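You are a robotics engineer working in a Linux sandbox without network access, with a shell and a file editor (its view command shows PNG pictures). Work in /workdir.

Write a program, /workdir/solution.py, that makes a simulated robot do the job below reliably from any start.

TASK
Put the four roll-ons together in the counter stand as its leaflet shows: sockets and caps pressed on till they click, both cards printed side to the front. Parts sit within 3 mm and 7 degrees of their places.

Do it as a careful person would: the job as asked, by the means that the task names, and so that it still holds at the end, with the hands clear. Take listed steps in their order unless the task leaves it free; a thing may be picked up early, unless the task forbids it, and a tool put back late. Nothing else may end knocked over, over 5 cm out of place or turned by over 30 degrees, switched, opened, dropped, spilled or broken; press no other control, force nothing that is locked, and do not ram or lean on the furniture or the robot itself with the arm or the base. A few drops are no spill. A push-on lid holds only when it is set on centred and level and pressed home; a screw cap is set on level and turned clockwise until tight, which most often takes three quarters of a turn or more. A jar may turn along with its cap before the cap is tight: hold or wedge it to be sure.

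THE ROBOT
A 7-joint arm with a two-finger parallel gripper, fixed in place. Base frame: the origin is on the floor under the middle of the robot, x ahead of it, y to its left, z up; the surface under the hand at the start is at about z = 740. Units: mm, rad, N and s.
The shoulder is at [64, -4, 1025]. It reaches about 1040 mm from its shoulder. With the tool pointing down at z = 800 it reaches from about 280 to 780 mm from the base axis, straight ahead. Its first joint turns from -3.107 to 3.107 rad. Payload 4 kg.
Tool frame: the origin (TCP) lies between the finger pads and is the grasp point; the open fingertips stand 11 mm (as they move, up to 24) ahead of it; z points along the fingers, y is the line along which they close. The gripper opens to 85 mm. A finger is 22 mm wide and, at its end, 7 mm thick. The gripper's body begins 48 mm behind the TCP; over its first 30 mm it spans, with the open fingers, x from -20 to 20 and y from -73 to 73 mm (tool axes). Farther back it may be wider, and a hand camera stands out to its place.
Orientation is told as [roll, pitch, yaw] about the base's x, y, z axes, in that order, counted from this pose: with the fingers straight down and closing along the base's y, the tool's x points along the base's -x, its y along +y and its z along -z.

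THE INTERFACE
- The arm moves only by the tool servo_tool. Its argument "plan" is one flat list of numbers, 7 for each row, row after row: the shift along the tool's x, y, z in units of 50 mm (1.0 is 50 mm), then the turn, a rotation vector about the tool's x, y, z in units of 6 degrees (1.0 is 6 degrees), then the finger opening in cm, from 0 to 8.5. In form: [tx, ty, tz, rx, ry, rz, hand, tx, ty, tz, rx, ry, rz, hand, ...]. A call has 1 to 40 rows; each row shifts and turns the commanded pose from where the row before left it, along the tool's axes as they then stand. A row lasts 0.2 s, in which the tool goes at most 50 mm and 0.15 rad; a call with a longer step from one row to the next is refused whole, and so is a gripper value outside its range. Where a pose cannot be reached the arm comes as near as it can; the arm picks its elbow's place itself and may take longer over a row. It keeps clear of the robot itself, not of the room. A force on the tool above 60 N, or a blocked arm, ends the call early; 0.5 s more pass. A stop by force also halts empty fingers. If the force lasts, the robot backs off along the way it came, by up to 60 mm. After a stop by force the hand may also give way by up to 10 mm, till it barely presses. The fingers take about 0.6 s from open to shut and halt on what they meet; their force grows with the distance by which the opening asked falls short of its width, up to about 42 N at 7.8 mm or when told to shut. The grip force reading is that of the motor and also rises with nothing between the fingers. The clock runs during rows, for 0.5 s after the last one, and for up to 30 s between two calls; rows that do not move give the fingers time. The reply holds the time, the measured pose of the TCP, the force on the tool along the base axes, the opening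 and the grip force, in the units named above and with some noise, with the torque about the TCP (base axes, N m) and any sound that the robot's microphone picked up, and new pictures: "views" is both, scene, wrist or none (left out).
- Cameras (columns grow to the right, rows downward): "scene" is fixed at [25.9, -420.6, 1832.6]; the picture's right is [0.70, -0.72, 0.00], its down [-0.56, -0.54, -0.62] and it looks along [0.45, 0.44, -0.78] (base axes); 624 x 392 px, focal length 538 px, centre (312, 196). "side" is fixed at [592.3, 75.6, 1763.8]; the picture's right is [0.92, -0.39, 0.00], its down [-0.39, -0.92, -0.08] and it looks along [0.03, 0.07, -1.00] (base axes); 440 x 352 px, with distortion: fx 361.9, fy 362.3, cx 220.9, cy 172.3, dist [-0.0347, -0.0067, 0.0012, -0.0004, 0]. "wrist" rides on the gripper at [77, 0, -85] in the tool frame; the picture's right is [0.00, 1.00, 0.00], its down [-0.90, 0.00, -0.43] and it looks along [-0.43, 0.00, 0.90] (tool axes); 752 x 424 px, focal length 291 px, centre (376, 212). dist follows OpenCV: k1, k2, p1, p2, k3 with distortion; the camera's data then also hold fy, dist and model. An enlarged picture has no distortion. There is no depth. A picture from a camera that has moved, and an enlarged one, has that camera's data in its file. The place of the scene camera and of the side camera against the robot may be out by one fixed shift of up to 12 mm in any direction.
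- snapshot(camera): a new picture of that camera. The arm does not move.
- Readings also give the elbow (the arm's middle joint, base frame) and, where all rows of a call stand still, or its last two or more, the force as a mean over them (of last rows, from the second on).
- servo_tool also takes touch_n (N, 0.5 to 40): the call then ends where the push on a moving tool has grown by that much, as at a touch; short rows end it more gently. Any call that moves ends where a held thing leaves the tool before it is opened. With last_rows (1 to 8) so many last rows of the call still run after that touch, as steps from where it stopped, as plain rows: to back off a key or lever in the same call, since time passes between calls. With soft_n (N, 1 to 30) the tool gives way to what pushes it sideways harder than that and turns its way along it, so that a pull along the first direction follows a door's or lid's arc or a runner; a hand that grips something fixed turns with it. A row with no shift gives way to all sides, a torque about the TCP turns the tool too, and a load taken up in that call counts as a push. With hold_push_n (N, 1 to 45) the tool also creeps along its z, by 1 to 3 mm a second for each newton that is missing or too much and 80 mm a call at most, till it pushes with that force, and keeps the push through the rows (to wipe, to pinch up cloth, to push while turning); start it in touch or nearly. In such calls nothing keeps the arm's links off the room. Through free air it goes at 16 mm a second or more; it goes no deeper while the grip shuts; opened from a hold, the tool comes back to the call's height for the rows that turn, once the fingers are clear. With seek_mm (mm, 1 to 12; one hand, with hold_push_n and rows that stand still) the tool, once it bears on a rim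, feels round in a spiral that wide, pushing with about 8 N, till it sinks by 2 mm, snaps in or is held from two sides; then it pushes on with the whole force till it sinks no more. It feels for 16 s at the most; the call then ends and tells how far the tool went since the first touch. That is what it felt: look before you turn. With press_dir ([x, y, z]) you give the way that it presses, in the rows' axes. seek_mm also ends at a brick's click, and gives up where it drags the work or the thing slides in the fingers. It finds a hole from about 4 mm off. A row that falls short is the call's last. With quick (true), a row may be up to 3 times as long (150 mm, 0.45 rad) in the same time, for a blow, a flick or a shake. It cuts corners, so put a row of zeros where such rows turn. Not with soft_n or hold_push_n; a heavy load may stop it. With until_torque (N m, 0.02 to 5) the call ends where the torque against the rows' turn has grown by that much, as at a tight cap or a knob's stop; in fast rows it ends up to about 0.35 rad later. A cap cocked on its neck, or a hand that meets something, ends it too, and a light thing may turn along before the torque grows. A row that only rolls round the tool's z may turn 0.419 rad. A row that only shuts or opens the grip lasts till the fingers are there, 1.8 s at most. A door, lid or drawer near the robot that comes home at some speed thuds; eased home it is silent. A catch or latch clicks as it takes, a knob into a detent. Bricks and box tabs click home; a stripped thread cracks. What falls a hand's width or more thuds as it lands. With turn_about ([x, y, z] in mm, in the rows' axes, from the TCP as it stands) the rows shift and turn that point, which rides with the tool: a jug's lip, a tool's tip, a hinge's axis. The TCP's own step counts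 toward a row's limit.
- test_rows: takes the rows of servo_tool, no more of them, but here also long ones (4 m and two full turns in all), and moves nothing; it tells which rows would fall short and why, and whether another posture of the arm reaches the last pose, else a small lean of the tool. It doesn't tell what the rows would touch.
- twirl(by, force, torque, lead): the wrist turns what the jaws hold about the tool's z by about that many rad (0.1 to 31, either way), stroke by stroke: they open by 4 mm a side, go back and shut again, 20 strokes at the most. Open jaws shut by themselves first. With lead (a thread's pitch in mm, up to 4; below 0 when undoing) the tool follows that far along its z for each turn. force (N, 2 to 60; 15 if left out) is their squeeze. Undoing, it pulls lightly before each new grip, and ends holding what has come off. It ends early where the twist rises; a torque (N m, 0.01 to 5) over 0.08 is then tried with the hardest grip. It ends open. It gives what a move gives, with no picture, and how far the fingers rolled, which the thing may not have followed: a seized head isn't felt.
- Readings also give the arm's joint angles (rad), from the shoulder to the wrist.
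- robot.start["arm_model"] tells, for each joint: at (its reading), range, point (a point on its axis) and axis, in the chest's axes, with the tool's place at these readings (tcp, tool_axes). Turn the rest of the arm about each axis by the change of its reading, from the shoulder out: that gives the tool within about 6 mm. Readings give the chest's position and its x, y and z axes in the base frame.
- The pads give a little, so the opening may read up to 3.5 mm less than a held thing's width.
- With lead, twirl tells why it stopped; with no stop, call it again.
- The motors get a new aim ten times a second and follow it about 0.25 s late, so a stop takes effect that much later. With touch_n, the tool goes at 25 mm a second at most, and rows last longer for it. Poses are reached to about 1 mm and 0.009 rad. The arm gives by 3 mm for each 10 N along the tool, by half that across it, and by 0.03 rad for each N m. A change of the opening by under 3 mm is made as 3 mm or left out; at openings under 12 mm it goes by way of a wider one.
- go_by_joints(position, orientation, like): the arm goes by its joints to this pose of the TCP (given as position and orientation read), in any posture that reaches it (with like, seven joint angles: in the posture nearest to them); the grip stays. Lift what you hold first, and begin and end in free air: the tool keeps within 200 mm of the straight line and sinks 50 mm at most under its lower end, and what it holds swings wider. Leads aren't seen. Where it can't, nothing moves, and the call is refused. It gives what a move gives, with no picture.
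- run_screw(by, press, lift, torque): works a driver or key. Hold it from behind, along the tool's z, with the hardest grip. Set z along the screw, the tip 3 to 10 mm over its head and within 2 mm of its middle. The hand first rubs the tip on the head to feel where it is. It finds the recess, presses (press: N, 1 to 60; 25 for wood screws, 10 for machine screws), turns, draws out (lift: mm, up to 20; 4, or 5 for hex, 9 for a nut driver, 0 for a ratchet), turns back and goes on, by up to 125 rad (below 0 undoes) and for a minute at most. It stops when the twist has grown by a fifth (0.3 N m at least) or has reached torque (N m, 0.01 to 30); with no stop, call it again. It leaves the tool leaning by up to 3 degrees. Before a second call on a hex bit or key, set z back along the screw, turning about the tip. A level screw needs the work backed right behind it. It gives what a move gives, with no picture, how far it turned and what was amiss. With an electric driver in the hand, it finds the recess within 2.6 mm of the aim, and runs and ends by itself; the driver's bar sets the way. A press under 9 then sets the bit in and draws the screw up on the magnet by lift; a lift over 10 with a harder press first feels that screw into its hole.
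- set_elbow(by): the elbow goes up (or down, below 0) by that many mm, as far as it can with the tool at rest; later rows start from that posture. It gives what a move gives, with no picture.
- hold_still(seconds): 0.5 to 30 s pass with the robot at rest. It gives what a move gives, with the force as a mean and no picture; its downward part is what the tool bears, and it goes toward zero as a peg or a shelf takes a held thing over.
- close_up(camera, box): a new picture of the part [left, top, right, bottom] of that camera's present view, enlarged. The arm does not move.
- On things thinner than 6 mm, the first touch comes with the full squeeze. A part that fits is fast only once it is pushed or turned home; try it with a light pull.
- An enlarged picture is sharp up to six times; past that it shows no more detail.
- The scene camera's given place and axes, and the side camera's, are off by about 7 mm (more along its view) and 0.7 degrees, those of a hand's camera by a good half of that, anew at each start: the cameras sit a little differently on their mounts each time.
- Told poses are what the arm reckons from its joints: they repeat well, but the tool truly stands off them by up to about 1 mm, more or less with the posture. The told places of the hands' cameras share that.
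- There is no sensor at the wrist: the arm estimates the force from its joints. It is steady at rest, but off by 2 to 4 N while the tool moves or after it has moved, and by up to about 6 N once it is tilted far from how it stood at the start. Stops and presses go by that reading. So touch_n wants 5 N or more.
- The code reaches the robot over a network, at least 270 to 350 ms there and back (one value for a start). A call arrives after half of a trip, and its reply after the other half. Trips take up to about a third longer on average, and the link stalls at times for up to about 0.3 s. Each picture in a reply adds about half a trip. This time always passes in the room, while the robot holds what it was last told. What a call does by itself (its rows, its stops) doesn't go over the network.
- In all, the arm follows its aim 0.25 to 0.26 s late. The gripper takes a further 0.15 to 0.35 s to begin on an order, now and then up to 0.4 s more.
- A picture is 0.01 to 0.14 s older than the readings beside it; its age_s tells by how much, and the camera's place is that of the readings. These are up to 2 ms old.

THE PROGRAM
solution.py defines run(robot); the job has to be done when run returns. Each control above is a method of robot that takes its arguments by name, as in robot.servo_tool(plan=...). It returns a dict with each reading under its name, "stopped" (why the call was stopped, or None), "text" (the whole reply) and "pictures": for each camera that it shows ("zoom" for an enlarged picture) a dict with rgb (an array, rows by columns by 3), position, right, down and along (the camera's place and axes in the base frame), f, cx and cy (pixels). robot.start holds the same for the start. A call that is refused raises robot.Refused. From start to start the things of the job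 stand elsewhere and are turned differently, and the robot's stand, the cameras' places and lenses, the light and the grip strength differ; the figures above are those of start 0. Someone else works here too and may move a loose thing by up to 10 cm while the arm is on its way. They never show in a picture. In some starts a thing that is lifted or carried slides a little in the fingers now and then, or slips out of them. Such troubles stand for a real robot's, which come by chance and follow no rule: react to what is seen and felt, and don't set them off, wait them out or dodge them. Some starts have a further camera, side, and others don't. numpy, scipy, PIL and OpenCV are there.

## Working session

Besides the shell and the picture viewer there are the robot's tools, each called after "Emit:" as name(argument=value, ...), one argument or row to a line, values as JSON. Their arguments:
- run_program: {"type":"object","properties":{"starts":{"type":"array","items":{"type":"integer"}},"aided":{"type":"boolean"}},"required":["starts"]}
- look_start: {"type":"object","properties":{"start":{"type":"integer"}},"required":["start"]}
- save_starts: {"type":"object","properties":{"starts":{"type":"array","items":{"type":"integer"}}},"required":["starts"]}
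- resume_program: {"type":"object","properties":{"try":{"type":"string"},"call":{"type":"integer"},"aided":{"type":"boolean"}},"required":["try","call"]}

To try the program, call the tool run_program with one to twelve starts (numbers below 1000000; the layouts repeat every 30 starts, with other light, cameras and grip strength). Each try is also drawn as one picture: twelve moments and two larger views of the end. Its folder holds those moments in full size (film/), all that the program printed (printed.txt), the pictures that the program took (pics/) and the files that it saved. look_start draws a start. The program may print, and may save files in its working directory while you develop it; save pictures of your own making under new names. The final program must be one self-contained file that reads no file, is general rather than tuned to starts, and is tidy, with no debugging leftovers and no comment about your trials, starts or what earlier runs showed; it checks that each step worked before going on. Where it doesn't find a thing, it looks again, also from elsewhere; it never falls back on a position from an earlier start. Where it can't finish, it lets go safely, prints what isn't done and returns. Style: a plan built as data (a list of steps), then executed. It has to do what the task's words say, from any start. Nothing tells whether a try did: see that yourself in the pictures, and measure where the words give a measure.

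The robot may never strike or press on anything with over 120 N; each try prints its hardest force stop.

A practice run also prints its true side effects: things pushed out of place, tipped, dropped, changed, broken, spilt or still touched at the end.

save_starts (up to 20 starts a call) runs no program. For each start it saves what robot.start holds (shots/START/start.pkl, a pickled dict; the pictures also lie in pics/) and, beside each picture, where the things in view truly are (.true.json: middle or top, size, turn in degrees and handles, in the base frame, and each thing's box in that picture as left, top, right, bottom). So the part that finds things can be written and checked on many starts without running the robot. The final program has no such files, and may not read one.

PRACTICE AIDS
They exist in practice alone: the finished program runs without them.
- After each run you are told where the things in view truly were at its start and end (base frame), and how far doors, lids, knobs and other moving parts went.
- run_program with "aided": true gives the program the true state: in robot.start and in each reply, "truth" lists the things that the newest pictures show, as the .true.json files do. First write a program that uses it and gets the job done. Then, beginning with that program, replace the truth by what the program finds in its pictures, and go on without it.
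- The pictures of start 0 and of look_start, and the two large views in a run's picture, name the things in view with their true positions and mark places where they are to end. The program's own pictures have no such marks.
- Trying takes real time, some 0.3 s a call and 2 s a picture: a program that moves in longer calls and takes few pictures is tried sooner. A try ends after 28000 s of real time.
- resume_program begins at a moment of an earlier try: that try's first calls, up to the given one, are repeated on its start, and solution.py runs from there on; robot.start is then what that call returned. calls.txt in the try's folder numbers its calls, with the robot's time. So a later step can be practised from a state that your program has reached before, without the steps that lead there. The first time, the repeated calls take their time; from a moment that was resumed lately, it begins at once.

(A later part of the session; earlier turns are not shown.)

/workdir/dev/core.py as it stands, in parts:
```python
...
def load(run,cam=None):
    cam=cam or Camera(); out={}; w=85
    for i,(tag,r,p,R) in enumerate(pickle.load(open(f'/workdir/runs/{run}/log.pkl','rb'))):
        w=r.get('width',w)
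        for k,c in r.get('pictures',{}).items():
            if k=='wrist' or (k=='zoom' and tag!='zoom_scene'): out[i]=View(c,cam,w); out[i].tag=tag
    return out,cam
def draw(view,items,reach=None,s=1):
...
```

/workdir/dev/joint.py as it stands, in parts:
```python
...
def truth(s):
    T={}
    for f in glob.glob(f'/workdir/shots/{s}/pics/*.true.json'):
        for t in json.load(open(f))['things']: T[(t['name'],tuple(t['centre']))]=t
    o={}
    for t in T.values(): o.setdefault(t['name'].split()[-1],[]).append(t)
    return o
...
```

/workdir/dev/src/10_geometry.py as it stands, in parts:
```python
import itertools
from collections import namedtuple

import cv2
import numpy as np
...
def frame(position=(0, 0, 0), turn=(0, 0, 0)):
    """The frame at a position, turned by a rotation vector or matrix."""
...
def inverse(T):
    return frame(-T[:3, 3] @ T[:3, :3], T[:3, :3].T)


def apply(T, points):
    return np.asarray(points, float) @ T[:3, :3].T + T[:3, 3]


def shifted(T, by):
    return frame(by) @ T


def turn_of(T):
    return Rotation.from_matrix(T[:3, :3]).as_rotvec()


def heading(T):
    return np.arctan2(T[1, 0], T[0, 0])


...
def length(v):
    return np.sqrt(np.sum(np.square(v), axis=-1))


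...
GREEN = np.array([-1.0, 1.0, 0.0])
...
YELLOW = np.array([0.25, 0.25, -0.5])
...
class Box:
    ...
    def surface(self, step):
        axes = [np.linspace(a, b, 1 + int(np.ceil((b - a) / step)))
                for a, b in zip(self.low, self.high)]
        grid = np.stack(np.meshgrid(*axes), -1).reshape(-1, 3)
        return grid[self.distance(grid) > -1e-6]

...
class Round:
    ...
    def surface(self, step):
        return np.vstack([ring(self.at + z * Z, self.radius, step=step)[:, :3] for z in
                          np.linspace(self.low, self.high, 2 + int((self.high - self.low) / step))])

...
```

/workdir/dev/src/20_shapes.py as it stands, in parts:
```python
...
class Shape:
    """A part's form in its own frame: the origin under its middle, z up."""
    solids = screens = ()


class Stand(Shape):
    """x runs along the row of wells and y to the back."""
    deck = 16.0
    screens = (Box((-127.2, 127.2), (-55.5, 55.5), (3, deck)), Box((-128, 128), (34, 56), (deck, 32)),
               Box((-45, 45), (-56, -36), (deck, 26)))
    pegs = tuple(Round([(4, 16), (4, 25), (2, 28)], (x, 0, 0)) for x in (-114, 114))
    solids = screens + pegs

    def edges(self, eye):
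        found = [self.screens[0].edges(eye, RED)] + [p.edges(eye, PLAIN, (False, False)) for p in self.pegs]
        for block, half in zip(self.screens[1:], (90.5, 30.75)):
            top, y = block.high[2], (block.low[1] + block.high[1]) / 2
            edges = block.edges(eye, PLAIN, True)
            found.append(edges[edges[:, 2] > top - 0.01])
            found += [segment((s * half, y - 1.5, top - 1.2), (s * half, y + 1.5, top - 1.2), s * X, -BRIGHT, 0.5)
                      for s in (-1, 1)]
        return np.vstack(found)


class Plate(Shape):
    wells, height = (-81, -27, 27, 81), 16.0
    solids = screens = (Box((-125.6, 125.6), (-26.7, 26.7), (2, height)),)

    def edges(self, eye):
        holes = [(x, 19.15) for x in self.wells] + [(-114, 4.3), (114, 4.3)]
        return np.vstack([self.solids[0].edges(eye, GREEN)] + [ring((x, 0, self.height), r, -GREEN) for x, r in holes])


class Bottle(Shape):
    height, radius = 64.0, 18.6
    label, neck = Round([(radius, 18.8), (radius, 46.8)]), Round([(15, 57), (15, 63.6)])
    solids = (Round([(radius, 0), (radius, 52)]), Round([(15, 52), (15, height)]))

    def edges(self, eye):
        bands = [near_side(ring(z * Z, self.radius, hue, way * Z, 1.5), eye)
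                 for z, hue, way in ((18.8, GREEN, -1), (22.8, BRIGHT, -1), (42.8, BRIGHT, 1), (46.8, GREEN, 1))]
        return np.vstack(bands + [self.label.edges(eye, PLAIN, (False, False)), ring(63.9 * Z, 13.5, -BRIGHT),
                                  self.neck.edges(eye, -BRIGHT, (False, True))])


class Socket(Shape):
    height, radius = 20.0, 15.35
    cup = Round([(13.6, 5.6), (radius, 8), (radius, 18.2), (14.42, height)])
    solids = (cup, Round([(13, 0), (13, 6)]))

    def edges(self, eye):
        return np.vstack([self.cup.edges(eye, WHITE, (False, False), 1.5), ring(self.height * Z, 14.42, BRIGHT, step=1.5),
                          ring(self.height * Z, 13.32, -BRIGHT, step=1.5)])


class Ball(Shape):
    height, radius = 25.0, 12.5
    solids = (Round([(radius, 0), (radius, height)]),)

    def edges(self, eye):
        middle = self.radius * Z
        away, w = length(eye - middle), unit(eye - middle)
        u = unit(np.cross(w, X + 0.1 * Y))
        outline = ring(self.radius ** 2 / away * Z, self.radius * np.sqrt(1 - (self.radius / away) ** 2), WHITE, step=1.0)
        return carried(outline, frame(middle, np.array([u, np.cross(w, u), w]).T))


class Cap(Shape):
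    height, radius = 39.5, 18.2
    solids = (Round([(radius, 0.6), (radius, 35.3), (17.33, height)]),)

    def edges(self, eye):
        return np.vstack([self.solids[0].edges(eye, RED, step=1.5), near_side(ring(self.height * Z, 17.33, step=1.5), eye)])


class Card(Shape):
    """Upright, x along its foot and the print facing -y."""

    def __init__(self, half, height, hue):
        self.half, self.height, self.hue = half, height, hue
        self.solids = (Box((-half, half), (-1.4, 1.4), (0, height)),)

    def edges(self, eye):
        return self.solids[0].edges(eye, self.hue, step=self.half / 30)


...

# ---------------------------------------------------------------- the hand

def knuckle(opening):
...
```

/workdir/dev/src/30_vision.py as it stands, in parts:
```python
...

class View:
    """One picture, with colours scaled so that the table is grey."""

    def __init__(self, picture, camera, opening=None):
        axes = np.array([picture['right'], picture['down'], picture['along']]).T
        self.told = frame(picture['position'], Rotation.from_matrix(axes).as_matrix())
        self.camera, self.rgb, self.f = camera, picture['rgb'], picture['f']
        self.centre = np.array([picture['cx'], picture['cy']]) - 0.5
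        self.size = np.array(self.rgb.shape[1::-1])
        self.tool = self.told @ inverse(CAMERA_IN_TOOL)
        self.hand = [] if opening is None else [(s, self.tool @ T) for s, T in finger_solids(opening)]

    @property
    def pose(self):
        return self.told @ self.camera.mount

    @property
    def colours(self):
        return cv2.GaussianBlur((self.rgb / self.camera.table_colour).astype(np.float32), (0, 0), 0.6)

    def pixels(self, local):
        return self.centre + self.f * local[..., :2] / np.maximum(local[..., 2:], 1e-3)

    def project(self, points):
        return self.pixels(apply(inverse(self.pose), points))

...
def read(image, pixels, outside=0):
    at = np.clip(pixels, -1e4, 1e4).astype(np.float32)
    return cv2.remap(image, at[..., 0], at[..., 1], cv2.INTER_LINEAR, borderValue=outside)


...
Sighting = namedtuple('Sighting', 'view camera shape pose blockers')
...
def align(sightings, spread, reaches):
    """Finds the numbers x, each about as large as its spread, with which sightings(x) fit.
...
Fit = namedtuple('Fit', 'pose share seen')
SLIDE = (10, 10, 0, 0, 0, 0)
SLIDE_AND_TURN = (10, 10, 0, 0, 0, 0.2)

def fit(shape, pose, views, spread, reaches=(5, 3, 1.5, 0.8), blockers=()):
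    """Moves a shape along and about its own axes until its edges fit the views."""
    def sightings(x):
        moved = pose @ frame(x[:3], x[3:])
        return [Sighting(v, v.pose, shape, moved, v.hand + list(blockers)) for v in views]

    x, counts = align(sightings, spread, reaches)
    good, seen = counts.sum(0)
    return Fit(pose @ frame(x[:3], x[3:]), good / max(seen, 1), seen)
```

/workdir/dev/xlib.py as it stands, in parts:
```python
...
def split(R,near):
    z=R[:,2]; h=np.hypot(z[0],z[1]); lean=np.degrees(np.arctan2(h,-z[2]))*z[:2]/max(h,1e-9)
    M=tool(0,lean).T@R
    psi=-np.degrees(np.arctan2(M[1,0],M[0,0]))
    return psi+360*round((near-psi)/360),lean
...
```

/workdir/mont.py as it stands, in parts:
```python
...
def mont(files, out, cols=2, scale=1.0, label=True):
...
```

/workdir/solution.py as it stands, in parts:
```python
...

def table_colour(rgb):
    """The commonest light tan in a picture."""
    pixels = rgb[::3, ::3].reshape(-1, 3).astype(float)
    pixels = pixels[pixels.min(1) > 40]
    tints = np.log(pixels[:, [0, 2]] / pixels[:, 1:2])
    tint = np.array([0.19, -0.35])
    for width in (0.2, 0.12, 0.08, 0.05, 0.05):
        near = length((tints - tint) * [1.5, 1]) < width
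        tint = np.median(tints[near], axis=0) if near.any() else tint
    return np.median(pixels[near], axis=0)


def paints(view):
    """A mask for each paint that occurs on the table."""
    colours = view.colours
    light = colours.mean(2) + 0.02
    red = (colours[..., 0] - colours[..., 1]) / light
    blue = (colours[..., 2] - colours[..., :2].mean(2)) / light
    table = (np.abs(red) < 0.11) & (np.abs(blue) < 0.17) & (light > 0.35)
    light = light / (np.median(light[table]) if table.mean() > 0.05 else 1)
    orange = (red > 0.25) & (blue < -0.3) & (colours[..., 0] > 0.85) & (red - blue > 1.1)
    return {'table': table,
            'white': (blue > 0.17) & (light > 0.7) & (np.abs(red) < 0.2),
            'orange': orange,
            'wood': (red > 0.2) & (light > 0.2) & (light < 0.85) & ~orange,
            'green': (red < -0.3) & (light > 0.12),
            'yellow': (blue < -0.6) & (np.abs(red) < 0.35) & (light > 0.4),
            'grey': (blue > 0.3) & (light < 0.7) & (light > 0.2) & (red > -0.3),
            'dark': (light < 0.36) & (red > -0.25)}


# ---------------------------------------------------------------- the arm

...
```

```bash
cd /workdir/dev && python3 - <<'E'
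import re
p='src/30_vision.py'; s=open(p).read()
s=s.replace('''    @property
    def colours(self):
        return cv2.GaussianBlur((self.rgb / self.camera.table_colour).astype(np.float32), (0, 0), 0.6)
''','''    @cached_property
    def colours(self):
        return cv2.GaussianBlur((self.rgb / self.camera.table_colour).astype(np.float32), (0, 0), 0.6)

    @cached_property
    def free(self):
        """1 where the fingers do not block the view."""
        mask = np.ones(self.rgb.shape[:2], np.float32)
        for solid, pose in self.hand:
            corners = self.project(apply(pose, solid.surface(100)))
            cv2.fillConvexPoly(mask, cv2.convexHull(np.clip(corners, -1e4, 1e4).astype(np.int32)), 0)
        return cv2.erode(mask, np.ones((9, 9)))

    @cached_property
    def paints(self):
        return {name: mask * self.free for name, mask in sort_colours(self.colours).items()}
''')
s=s.replace('''class View:
''','''def table_colour(rgb):
    """The commonest light tan in a picture."""
    pixels = rgb[::3, ::3].reshape(-1, 3).astype(float)
    pixels = pixels[pixels.min(1) > 40]
    tints = np.log(pixels[:, [0, 2]] / pixels[:, 1:2])
    tint = np.array([0.19, -0.35])
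    for width in (0.2, 0.12, 0.08, 0.05, 0.05):
        near = length((tints - tint) * [1.5, 1]) < width
        tint = np.median(tints[near], axis=0) if near.any() else tint
    return np.median(pixels[near], axis=0)


def sort_colours(colours):
    """A mask for each paint that occurs on the table."""
    light = colours.mean(2) + 0.02
    red = (colours[..., 0] - colours[..., 1]) / light
    blue = (colours[..., 2] - colours[..., :2].mean(2)) / light
    table = (np.abs(red) < 0.1) & (np.abs(blue) < 0.14) & (light > 0.3)
    light = light / (np.median(light[table]) if table.mean() > 0.05 else 1)
    warm = (red > 0.17) & (red > -0.4 * blue)
    orange = warm & (light > 0.35) & (light + red - blue > 1.45)
    return {'table': table,
            'white': (blue > 0.17) & (np.abs(red + 0.1) < 0.1) & (light > 0.6),
            'orange': orange,
            'wood': warm & (light > 0.15) & ~orange,
            'green': (red < -0.3) & (blue < 0.5) & (light > 0.15),
            'yellow': (blue < -0.5) & (red > -0.15) & ~warm & (light > 0.35),
            'dark': (light < 0.36) & (red > -0.25)}


class View:
''')
s=s.replace('''def fit(shape, pose, views, spread, reaches=(5, 3, 1.5, 0.8), blockers=()):
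    """Moves a shape along and about its own axes until its edges fit the views."""
    def sightings(x):
        moved = pose @ frame(x[:3], x[3:])
        return [Sighting(v, v.pose, shape, moved, v.hand + list(blockers)) for v in views]

    x, counts = align(sightings, spread, reaches)
    good, seen = counts.sum(0)
    return Fit(pose @ frame(x[:3], x[3:]), good / max(seen, 1), seen)''','''def fit(shape, pose, views, spread, reaches=(5, 3, 1.5, 0.8), blockers=(), about=None):
    """Moves a shape until its edges fit the views, along and about its own axes or the given ones."""
    about = pose if about is None else about
    rest = inverse(about) @ pose

    def sightings(x):
        moved = about @ frame(x[:3], x[3:]) @ rest
        return [Sighting(v, v.pose, shape, moved, v.hand + list(blockers)) for v in views]

    x, counts = align(sightings, spread, reaches)
    good, seen = counts.sum(0)
    return Fit(sightings(x)[0].pose, good / max(seen, 1), seen)''')
open(p,'w').write(s)
p='src/10_geometry.py'; s=open(p).read()
s=s.replace("from collections import namedtuple\n","from collections import namedtuple\nfrom functools import cached_property, lru_cache\n")
open(p,'w').write(s)
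p='src/20_shapes.py'; s=open(p).read()
s=s.replace('''    """A part's form in its own frame: the origin under its middle, z up."""
    solids = screens = ()
''','''    """A part's form in its own frame: the origin under its middle, z up.

    It is searched for by its paint, which fills its outline (half length, half width) at a level.
    """
    solids = screens = ()
    turned = False
''')
s=s.replace("    deck = 16.0\n","    name, paint, level, outline, count = 'stand', 'wood', 16, (128, 56), 1\n    deck, height = 16.0, 32.0\n")
s=s.replace("    wells, height = (-81","    name, paint, level, outline, count = 'plate', 'green', 10, (126, 27), 1\n    wells, height = (-81")
s=s.replace("    height, radius = 64.0, 18.6\n","    name, paint, level, outline, count = 'bottle', 'dark', 56, (15, 15), 4\n    turned, height, radius = True, 64.0, 18.6\n")
s=s.replace("    height, radius = 20.0, 15.35\n","    name, paint, level, outline, count = 'socket', 'white', 13, (14, 14), 4\n    turned, height, radius = True, 20.0, 15.35\n")
s=s.replace("    height, radius = 25.0, 12.5\n","    name, paint, level, outline, count = 'ball', 'white', 14, (12, 12), 4\n    turned, height, radius = True, 25.0, 12.5\n")
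s=s.replace("    height, radius = 39.5, 18.2\n","    name, paint, level, outline, count = 'cap', 'orange', 20, (18, 18), 4\n    turned, height, radius = True, 39.5, 18.2\n")
s=s.replace('''    def __init__(self, half, height, hue):
        self.half, self.height, self.hue = half, height, hue
''','''    count = 1

    def __init__(self, name, paint, hue, half, height):
        self.name, self.paint, self.hue, self.half, self.height = name, paint, hue, half, height
        self.level, self.outline = 19 + height / 2, (half, 3)
''').replace('''print facing -y."""

    count''','''print facing -y."""
    count''')
s=s.replace('''# ---------------------------------------------------------------- the hand
''','''STAND, PLATE, BOTTLE, SOCKET, BALL, CAP = Stand(), Plate(), Bottle(), Socket(), Ball(), Cap()
HEADER, TICKET = Card('header card', 'green', GREEN, 90, 125), Card('ticket', 'yellow', YELLOW, 30, 40)


# ---------------------------------------------------------------- the hand
''')
open(p,'w').write(s)
E
cat > src/50_detect.py <<'E'
# ---------------------------------------------------------------- finding things on the table

CELL = 4.0
GRID = np.stack(np.meshgrid(np.arange(120, 1120, CELL), np.arange(-720, 720, CELL), [0.0], indexing='ij'), -1)[:, :, 0]


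def evidence(views, paint, z):
    """For each cell of the grid at height z, the share of the views in which it has the paint."""
    painted = seen = 0
    for view in views:
        pixels = view.project(GRID + z * Z)
        painted, seen = painted + read(view.paints[paint], pixels), seen + read(view.free, pixels)
    return painted / np.maximum(seen, 1.3)


@lru_cache(None)
def stencil(outline, turned, angle):
    """Weights that reward paint within an outline and penalise paint just outside it."""
    size = int((length(np.array(outline)) + 24) / CELL)
    offsets = CELL * np.moveaxis(np.mgrid[-size:size + 1, -size:size + 1, :1], 0, -1)[:, :, 0]
    local = np.abs(apply(frame(turn=-angle * Z), offsets))[..., :2]
    outside = length(local) - outline[0] if turned else (local - outline).max(-1)
    inner, outer = outside < 0, (outside > 8) & (outside < 20)
    return (inner / inner.sum() - outer / outer.sum()).astype(np.float32)


def candidates(shape, views, level):
    """The likeliest places of a shape by its paint, as (score, pose)."""
    paint = evidence(views, shape.paint, level + shape.level)
    angles = [0.0] if shape.turned else np.radians(np.arange(0, 180, 4))
    scores = np.array([cv2.filter2D(paint, -1, stencil(shape.outline, shape.turned, a)) for a in angles])
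    best, found = scores.max(0), []
    while best.max() > 0.2 and len(found) < 2 * shape.count + 2:
        cell = np.unravel_index(best.argmax(), best.shape)
        found.append((best[cell], frame(GRID[cell] + level * Z, angles[scores[:, cell[0], cell[1]].argmax()] * Z)))
        best[length(GRID - GRID[cell]) < max(24, shape.outline[0] / 2)] = 0
    return found
E
cat > t3.py <<'E'
from joint import *
import time
for s in map(int,sys.argv[1:]):
    cam,st=pickle.load(open(f'cal{s}.pk','rb')); V,_=load(f'006_start{s}',cam); cam.table_colour=table_colour(V[1].rgb); T=truth(s)
    vs=[V[i] for i in (1,2,3,4,5)]; t0=time.time(); print('start',s)
    for sh in (STAND,PLATE,HEADER,TICKET,BOTTLE,SOCKET,BALL,CAP):
        out=[]
        for sc,p in candidates(sh,vs,740):
            if isinstance(sh,Card): p=shifted(p,8*Z)
            f=fit(sh,p,vs,SLIDE if sh.turned else SLIDE_AND_TURN,(8,5,3,1.5))
            d=min(length(f.pose[:2,3]-t['centre'][:2]) for t in T[sh.name.split()[-1]])
            out.append('%s%.2f/%.2f/%d'%('*%.0f '%d if d<10 else '',sc,f.share,f.seen))
        print('  ',sh.name[:6],' | '.join(out))
    print(time.time()-t0)
E
python3 t3.py 31 33 34 37 39
```

```text
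start 31
   stand *0 0.98/0.38/1674 | 0.61/0.21/1675 | 0.61/0.19/1628 | 0.37/0.15/963
   plate *1 0.71/0.83/1124 | 0.52/0.56/1224 | 0.50/0.09/1038 | 0.49/0.61/978
   header *2 0.58/0.73/448 | 0.48/0.03/367 | 0.44/0.15/545 | 0.41/0.08/396
   ticket *2 0.95/0.44/612 | 0.65/0.17/553 | 0.55/0.17/555 | 0.52/0.18/612
   bottle *1 0.79/0.79/304 | *1 0.78/0.72/733 | *1 0.76/0.67/516 | 0.58/0.07/211 | 0.58/0.09/278 | 0.57/0.08/248 | 0.55/0.01/160 | 0.48/0.08/209 | 0.47/0.04/206 | 0.44/0.10/210
   socket 1.00/0.56/892 | *1 1.00/0.57/539 | *1 0.99/0.56/654 | 0.97/0.57/831 | 0.87/0.20/732 | 0.83/0.13/371 | 0.83/0.20/896 | 0.79/0.19/506 | 0.79/0.19/349 | 0.68/0.17/534
   ball 0.99/0.40/280 | 0.98/0.34/251 | 0.98/0.29/390 | *1 0.97/0.95/334 | *0 0.97/0.85/390 | *0 0.97/0.87/210 | 0.96/0.34/390 | *1 0.93/0.92/156 | 0.71/0.22/156 | 0.69/0.24/234
   cap 0.93/0.22/301 | *1 0.90/1.00/524 | 0.88/0.99/308 | 0.87/0.92/647 | *0 0.87/0.98/480 | 0.36/0.11/324 | 0.30/0.11/350 | 0.29/0.16/516 | 0.25/0.13/569 | 0.25/0.05/304
3.4967174530029297
start 33
   stand *1 0.97/0.37/1668 | 0.61/0.22/1661 | 0.61/0.23/1697 | 0.38/0.14/1028
   plate *1 0.67/0.86/1090 | 0.50/0.14/1148 | 0.49/0.56/1310 | 0.47/0.73/850
   header *1 0.67/0.43/528 | 0.49/0.08/486 | 0.45/0.19/566 | 0.37/0.22/493
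   ticket *2 0.99/0.57/612 | 0.69/0.17/519 | 0.57/0.33/612 | 0.53/0.41/612
   bottle *1 0.88/0.64/455 | *2 0.86/0.61/702 | *2 0.81/0.56/777 | 0.58/0.07/203 | 0.57/0.09/299 | *1 0.56/0.69/609 | 0.54/0.15/435 | 0.50/0.07/240 | 0.49/0.12/207 | 0.47/0.06/204
   socket *1 0.98/0.56/727 | 0.98/0.53/878 | 0.98/0.54/889 | *1 0.98/0.56/637 | 0.86/0.25/273 | 0.83/0.21/536 | 0.81/0.19/534 | 0.80/0.28/354 | 0.79/0.19/353 | 0.65/0.16/522
   ball 0.99/0.37/314 | 0.99/0.31/312 | *1 0.98/0.90/156 | 0.97/0.34/390 | *1 0.97/0.86/234 | 0.97/0.29/390 | *0 0.95/0.92/234 | *1 0.94/0.87/156 | 0.72/0.34/143 | 0.69/0.31/234
   cap 0.89/0.93/481 | 0.88/0.88/500 | *1 0.88/1.00/530 | *1 0.87/0.95/633 | 0.69/0.21/191 | 0.32/0.24/454 | 0.31/0.13/665 | 0.27/0.20/171 | 0.27/0.15/216 | 0.27/0.07/531
3.4638493061065674
start 34
   stand *1 0.95/0.45/1765 | 0.60/0.25/1774 | 0.59/0.24/1829 | 0.38/0.16/1060
   plate *1 0.71/0.93/1216 | 0.54/0.11/904 | 0.52/0.70/1038 | 0.49/0.64/1277
   header 0.61/0.25/355 | 0.53/0.05/394 | 0.48/0.07/297 | 0.46/0.11/569
   ticket *1 0.92/0.53/443 | 0.64/0.19/537 | 0.53/0.20/408 | 0.49/0.19/612
   bottle *1 0.84/0.77/674 | *1 0.84/0.71/512 | *1 0.83/0.82/417 | *1 0.83/0.69/682 | 0.57/0.12/193 | 0.57/0.08/202 | 0.55/0.11/273 | 0.49/0.07/254 | 0.47/0.09/210 | 0.47/0.07/207
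   socket 0.99/0.68/711 | *1 0.99/0.68/594 | 0.99/0.70/769 | *1 0.98/0.66/877 | 0.84/0.14/344 | 0.82/0.24/554 | 0.81/0.19/540 | 0.80/0.21/582 | 0.76/0.18/576 | 0.67/0.20/536
   ball 0.98/0.36/338 | 0.98/0.43/305 | *1 0.98/0.93/234 | 0.97/0.36/390 | *0 0.97/0.91/234 | *0 0.97/0.93/234 | 0.97/0.41/369 | *4 0.88/0.38/259 | 0.74/0.23/156 | 0.69/0.32/234
   cap 0.93/0.22/301 | 0.91/0.94/609 | 0.89/1.00/522 | *1 0.88/0.89/713 | *1 0.87/0.87/395 | 0.31/0.15/678 | 0.31/0.08/598 | 0.28/0.14/331 | 0.27/0.21/395 | 0.26/0.08/728
3.5765228271484375
start 37
   stand *0 0.97/0.40/1672 | 0.61/0.18/1703 | 0.60/0.24/1668 | 0.37/0.15/1073
   plate *0 0.67/0.93/1451 | 0.51/0.10/918 | 0.50/0.62/1572 | 0.47/0.27/1433
   header 0.59/0.08/317 | 0.50/0.13/375 | 0.42/0.08/272 | 0.42/0.15/419
   ticket *1 0.93/0.58/467 | 0.67/0.23/612 | 0.54/0.25/408 | 0.53/0.19/580
   bottle *1 0.89/0.80/484 | *1 0.81/0.81/259 | *1 0.79/0.73/822 | 0.61/0.09/233 | *2 0.60/0.61/257 | 0.58/0.08/199 | 0.57/0.15/199 | 0.50/0.08/208 | 0.49/0.07/235 | 0.47/0.08/208
   socket 0.99/0.66/658 | *0 0.98/0.65/719 | 0.98/0.66/681 | *1 0.97/0.61/881 | 0.85/0.23/354 | 0.85/0.20/552 | 0.83/0.14/344 | 0.82/0.19/846 | 0.79/0.21/879 | 0.68/0.05/140
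   ball *1 0.99/0.92/234 | 0.98/0.36/329 | 0.97/0.33/319 | 0.97/0.44/317 | *1 0.97/0.90/372 | 0.97/0.33/390 | *2 0.95/0.97/156 | *0 0.94/0.85/390 | 0.73/0.18/66 | 0.70/0.22/156
   cap 0.93/0.19/313 | *1 0.93/0.88/481 | *1 0.89/0.92/609 | 0.87/0.92/549 | 0.86/0.86/727 | 0.34/0.12/678 | 0.28/0.15/512 | 0.27/0.11/729 | 0.27/0.12/559 | 0.27/0.08/302
3.393394947052002
start 39
   stand *1 0.97/0.42/1723 | 0.61/0.28/1731 | 0.60/0.25/1787 | 0.38/0.24/1013
   plate *1 0.69/0.88/1555 | 0.50/0.57/1719 | 0.50/0.57/1495 | 0.45/0.10/1097
   header *0 0.64/0.55/509 | 0.46/0.28/468 | 0.41/0.24/547 | 0.36/0.09/402
   ticket *2 0.97/0.57/612 | 0.70/0.23/586 | 0.55/0.38/612 | 0.53/0.17/612
   bottle *2 0.80/0.71/605 | *2 0.80/0.75/259 | *1 0.78/0.67/509 | 0.58/0.08/192 | 0.58/0.09/261 | 0.52/0.05/319 | *0 0.49/0.40/620 | 0.49/0.12/210 | 0.48/0.07/269 | 0.46/0.08/231
   socket *1 1.00/0.66/587 | 0.99/0.61/888 | 0.99/0.68/857 | *2 0.99/0.61/884 | 0.85/0.22/624 | 0.83/0.14/340 | 0.81/0.23/587 | 0.70/0.28/350 | 0.66/0.21/894 | 0.63/0.19/527
   ball 0.98/0.41/302 | 0.98/0.35/390 | 0.97/0.39/390 | 0.97/0.34/390 | *1 0.96/0.97/267 | *1 0.96/0.97/290 | *1 0.88/0.88/165 | *1 0.79/0.99/390 | 0.71/0.22/156 | 0.70/0.20/234
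   cap *0 0.96/0.94/253 | *1 0.94/0.96/486 | 0.94/0.22/312 | 0.90/0.95/523 | 0.86/0.90/389 | 0.30/0.12/379 | 0.27/0.08/445 | 0.26/0.13/584 | 0.24/0.13/305 | 0.24/0.17/451
3.511946678161621
```

```bash
cd /workdir/dev && cat > t4.py <<'E'
from joint import *
ims=[]
for s in range(31,40):
    cam,st=pickle.load(open(f'cal{s}.pk','rb')); V,_=load(f'006_start{s}',cam); cam.table_colour=table_colour(V[1].rgb); T=truth(s)
    vs=[V[i] for i in (1,2,3,4,5)]; out=[]
    for sh in (HEADER,TICKET):
        t=T[sh.name.split()[-1]][0]; tp=frame((*t['centre'][:2],748),np.radians(t['yaw'])*Z)
        sc,p=candidates(sh,vs,740)[0]; p=shifted(p,8*Z)
        if (inverse(tp)@p)[0,0]<0: p=p@frame(turn=np.pi*Z)
        e=inverse(tp)@p; q=p
        for reaches in ((30,20,12,8),(5,3,1.5)) if sh is HEADER else ((8,5,3,1.5),):
            f=fit(sh,q,vs,(20,20,0,.03,0,.3),reaches,[(Box((-300,300),(-10,10),(-8,23)),q)]); q=f.pose
        e2=inverse(tp)@f.pose
        out+=[e[:2,3].round(0),round(np.degrees(heading(e))),e2[:2,3].round(1),np.degrees(turn_of(e2)).round(1),round(f.share,2),'|']
    p=candidates(STAND,vs,740)[0][1]; 
    if (inverse(st)@p)[0,0]<0: p=p@frame(turn=np.pi*Z)
    print(s,*out,[round(fit(STAND,p@frame(turn=a*Z),vs,SLIDE_AND_TURN,(8,5,3,1.5)).share,2) for a in (0,np.pi)])
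    if s in (34,37): ims+=[draw(V[4],[(STAND,st)],2)[100:400,300:752]]
mont(ims,'../v/a.png',2,1.5)
E
python3 t4.py
```

```text
31 [ 3. 25.] -1 [ 0.1 -2.5] [-2.4  0.  -0.2] 0.88 | [2. 0.] -5 [ 0.  -0.3] [-0.8  0.  -1.8] 0.71 | [np.float64(0.88), np.float64(0.38)]
32 [  0. -11.] 1 [ 0.6 -3.6] [-2.4 -0.   0.2] 0.94 | [-2. -3.] -7 [ 0.  -2.1] [-3.4  0.2  0.2] 0.69 | [np.float64(0.91), np.float64(0.4)]
33 [ -5. -10.] -1 [ 0.3 -2.9] [-2.5  0.   0.5] 0.97 | [ 1. -1.] -1 [ 0.4 -0.6] [ 0.7 -0.  -0.1] 0.8 | [np.float64(0.86), np.float64(0.37)]
34 [22. 26.] 1 [ 0.1 -2.9] [-2.5 -0.   0.5] 0.92 | [ 0. -2.] 5 [ 0.1 -0.5] [0.3 0.  0.7] 0.91 | [np.float64(0.93), np.float64(0.45)]
35 [ -4. -11.] 2 [ 0.5 -2.3] [-2.2 -0.   0.8] 0.91 | [ 2. -2.] 2 [-0.3 -1.8] [-3.4 -0.1  0.1] 0.82 | [np.float64(0.85), np.float64(0.38)]
36 [ 9. 27.] -2 [-0.9 -4.4] [-3.   0.  -0.3] 0.92 | [0. 0.] -2 [0.9 1.5] [-0.4  0.  -0.3] 0.76 | [np.float64(0.91), np.float64(0.42)]
37 [34. 28.] -1 [31.2  2.7] [ 0.5 -0.  -0.3] 0.34 | [ 2. -2.] 3 [ 1. -0.] [-0.4 -0.  -0.3] 0.96 | [np.float64(0.9), np.float64(0.4)]
38 [13. 23.] -2 [ 0.2 -2.1] [-2.2  0.  -0.3] 1.0 | [0. 0.] 2 [0.1 0.4] [ 1.4  0.  -1.7] 0.8 | [np.float64(0.94), np.float64(0.47)]
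39 [ -7. -10.] -2 [-0.4 -2.4] [-2.   0.   0.6] 0.81 | [-2. -2.] -2 [-0.8  0.3] [ 1.9 -0.  -0.7] 0.77 | [np.float64(0.91), np.float64(0.42)]
```

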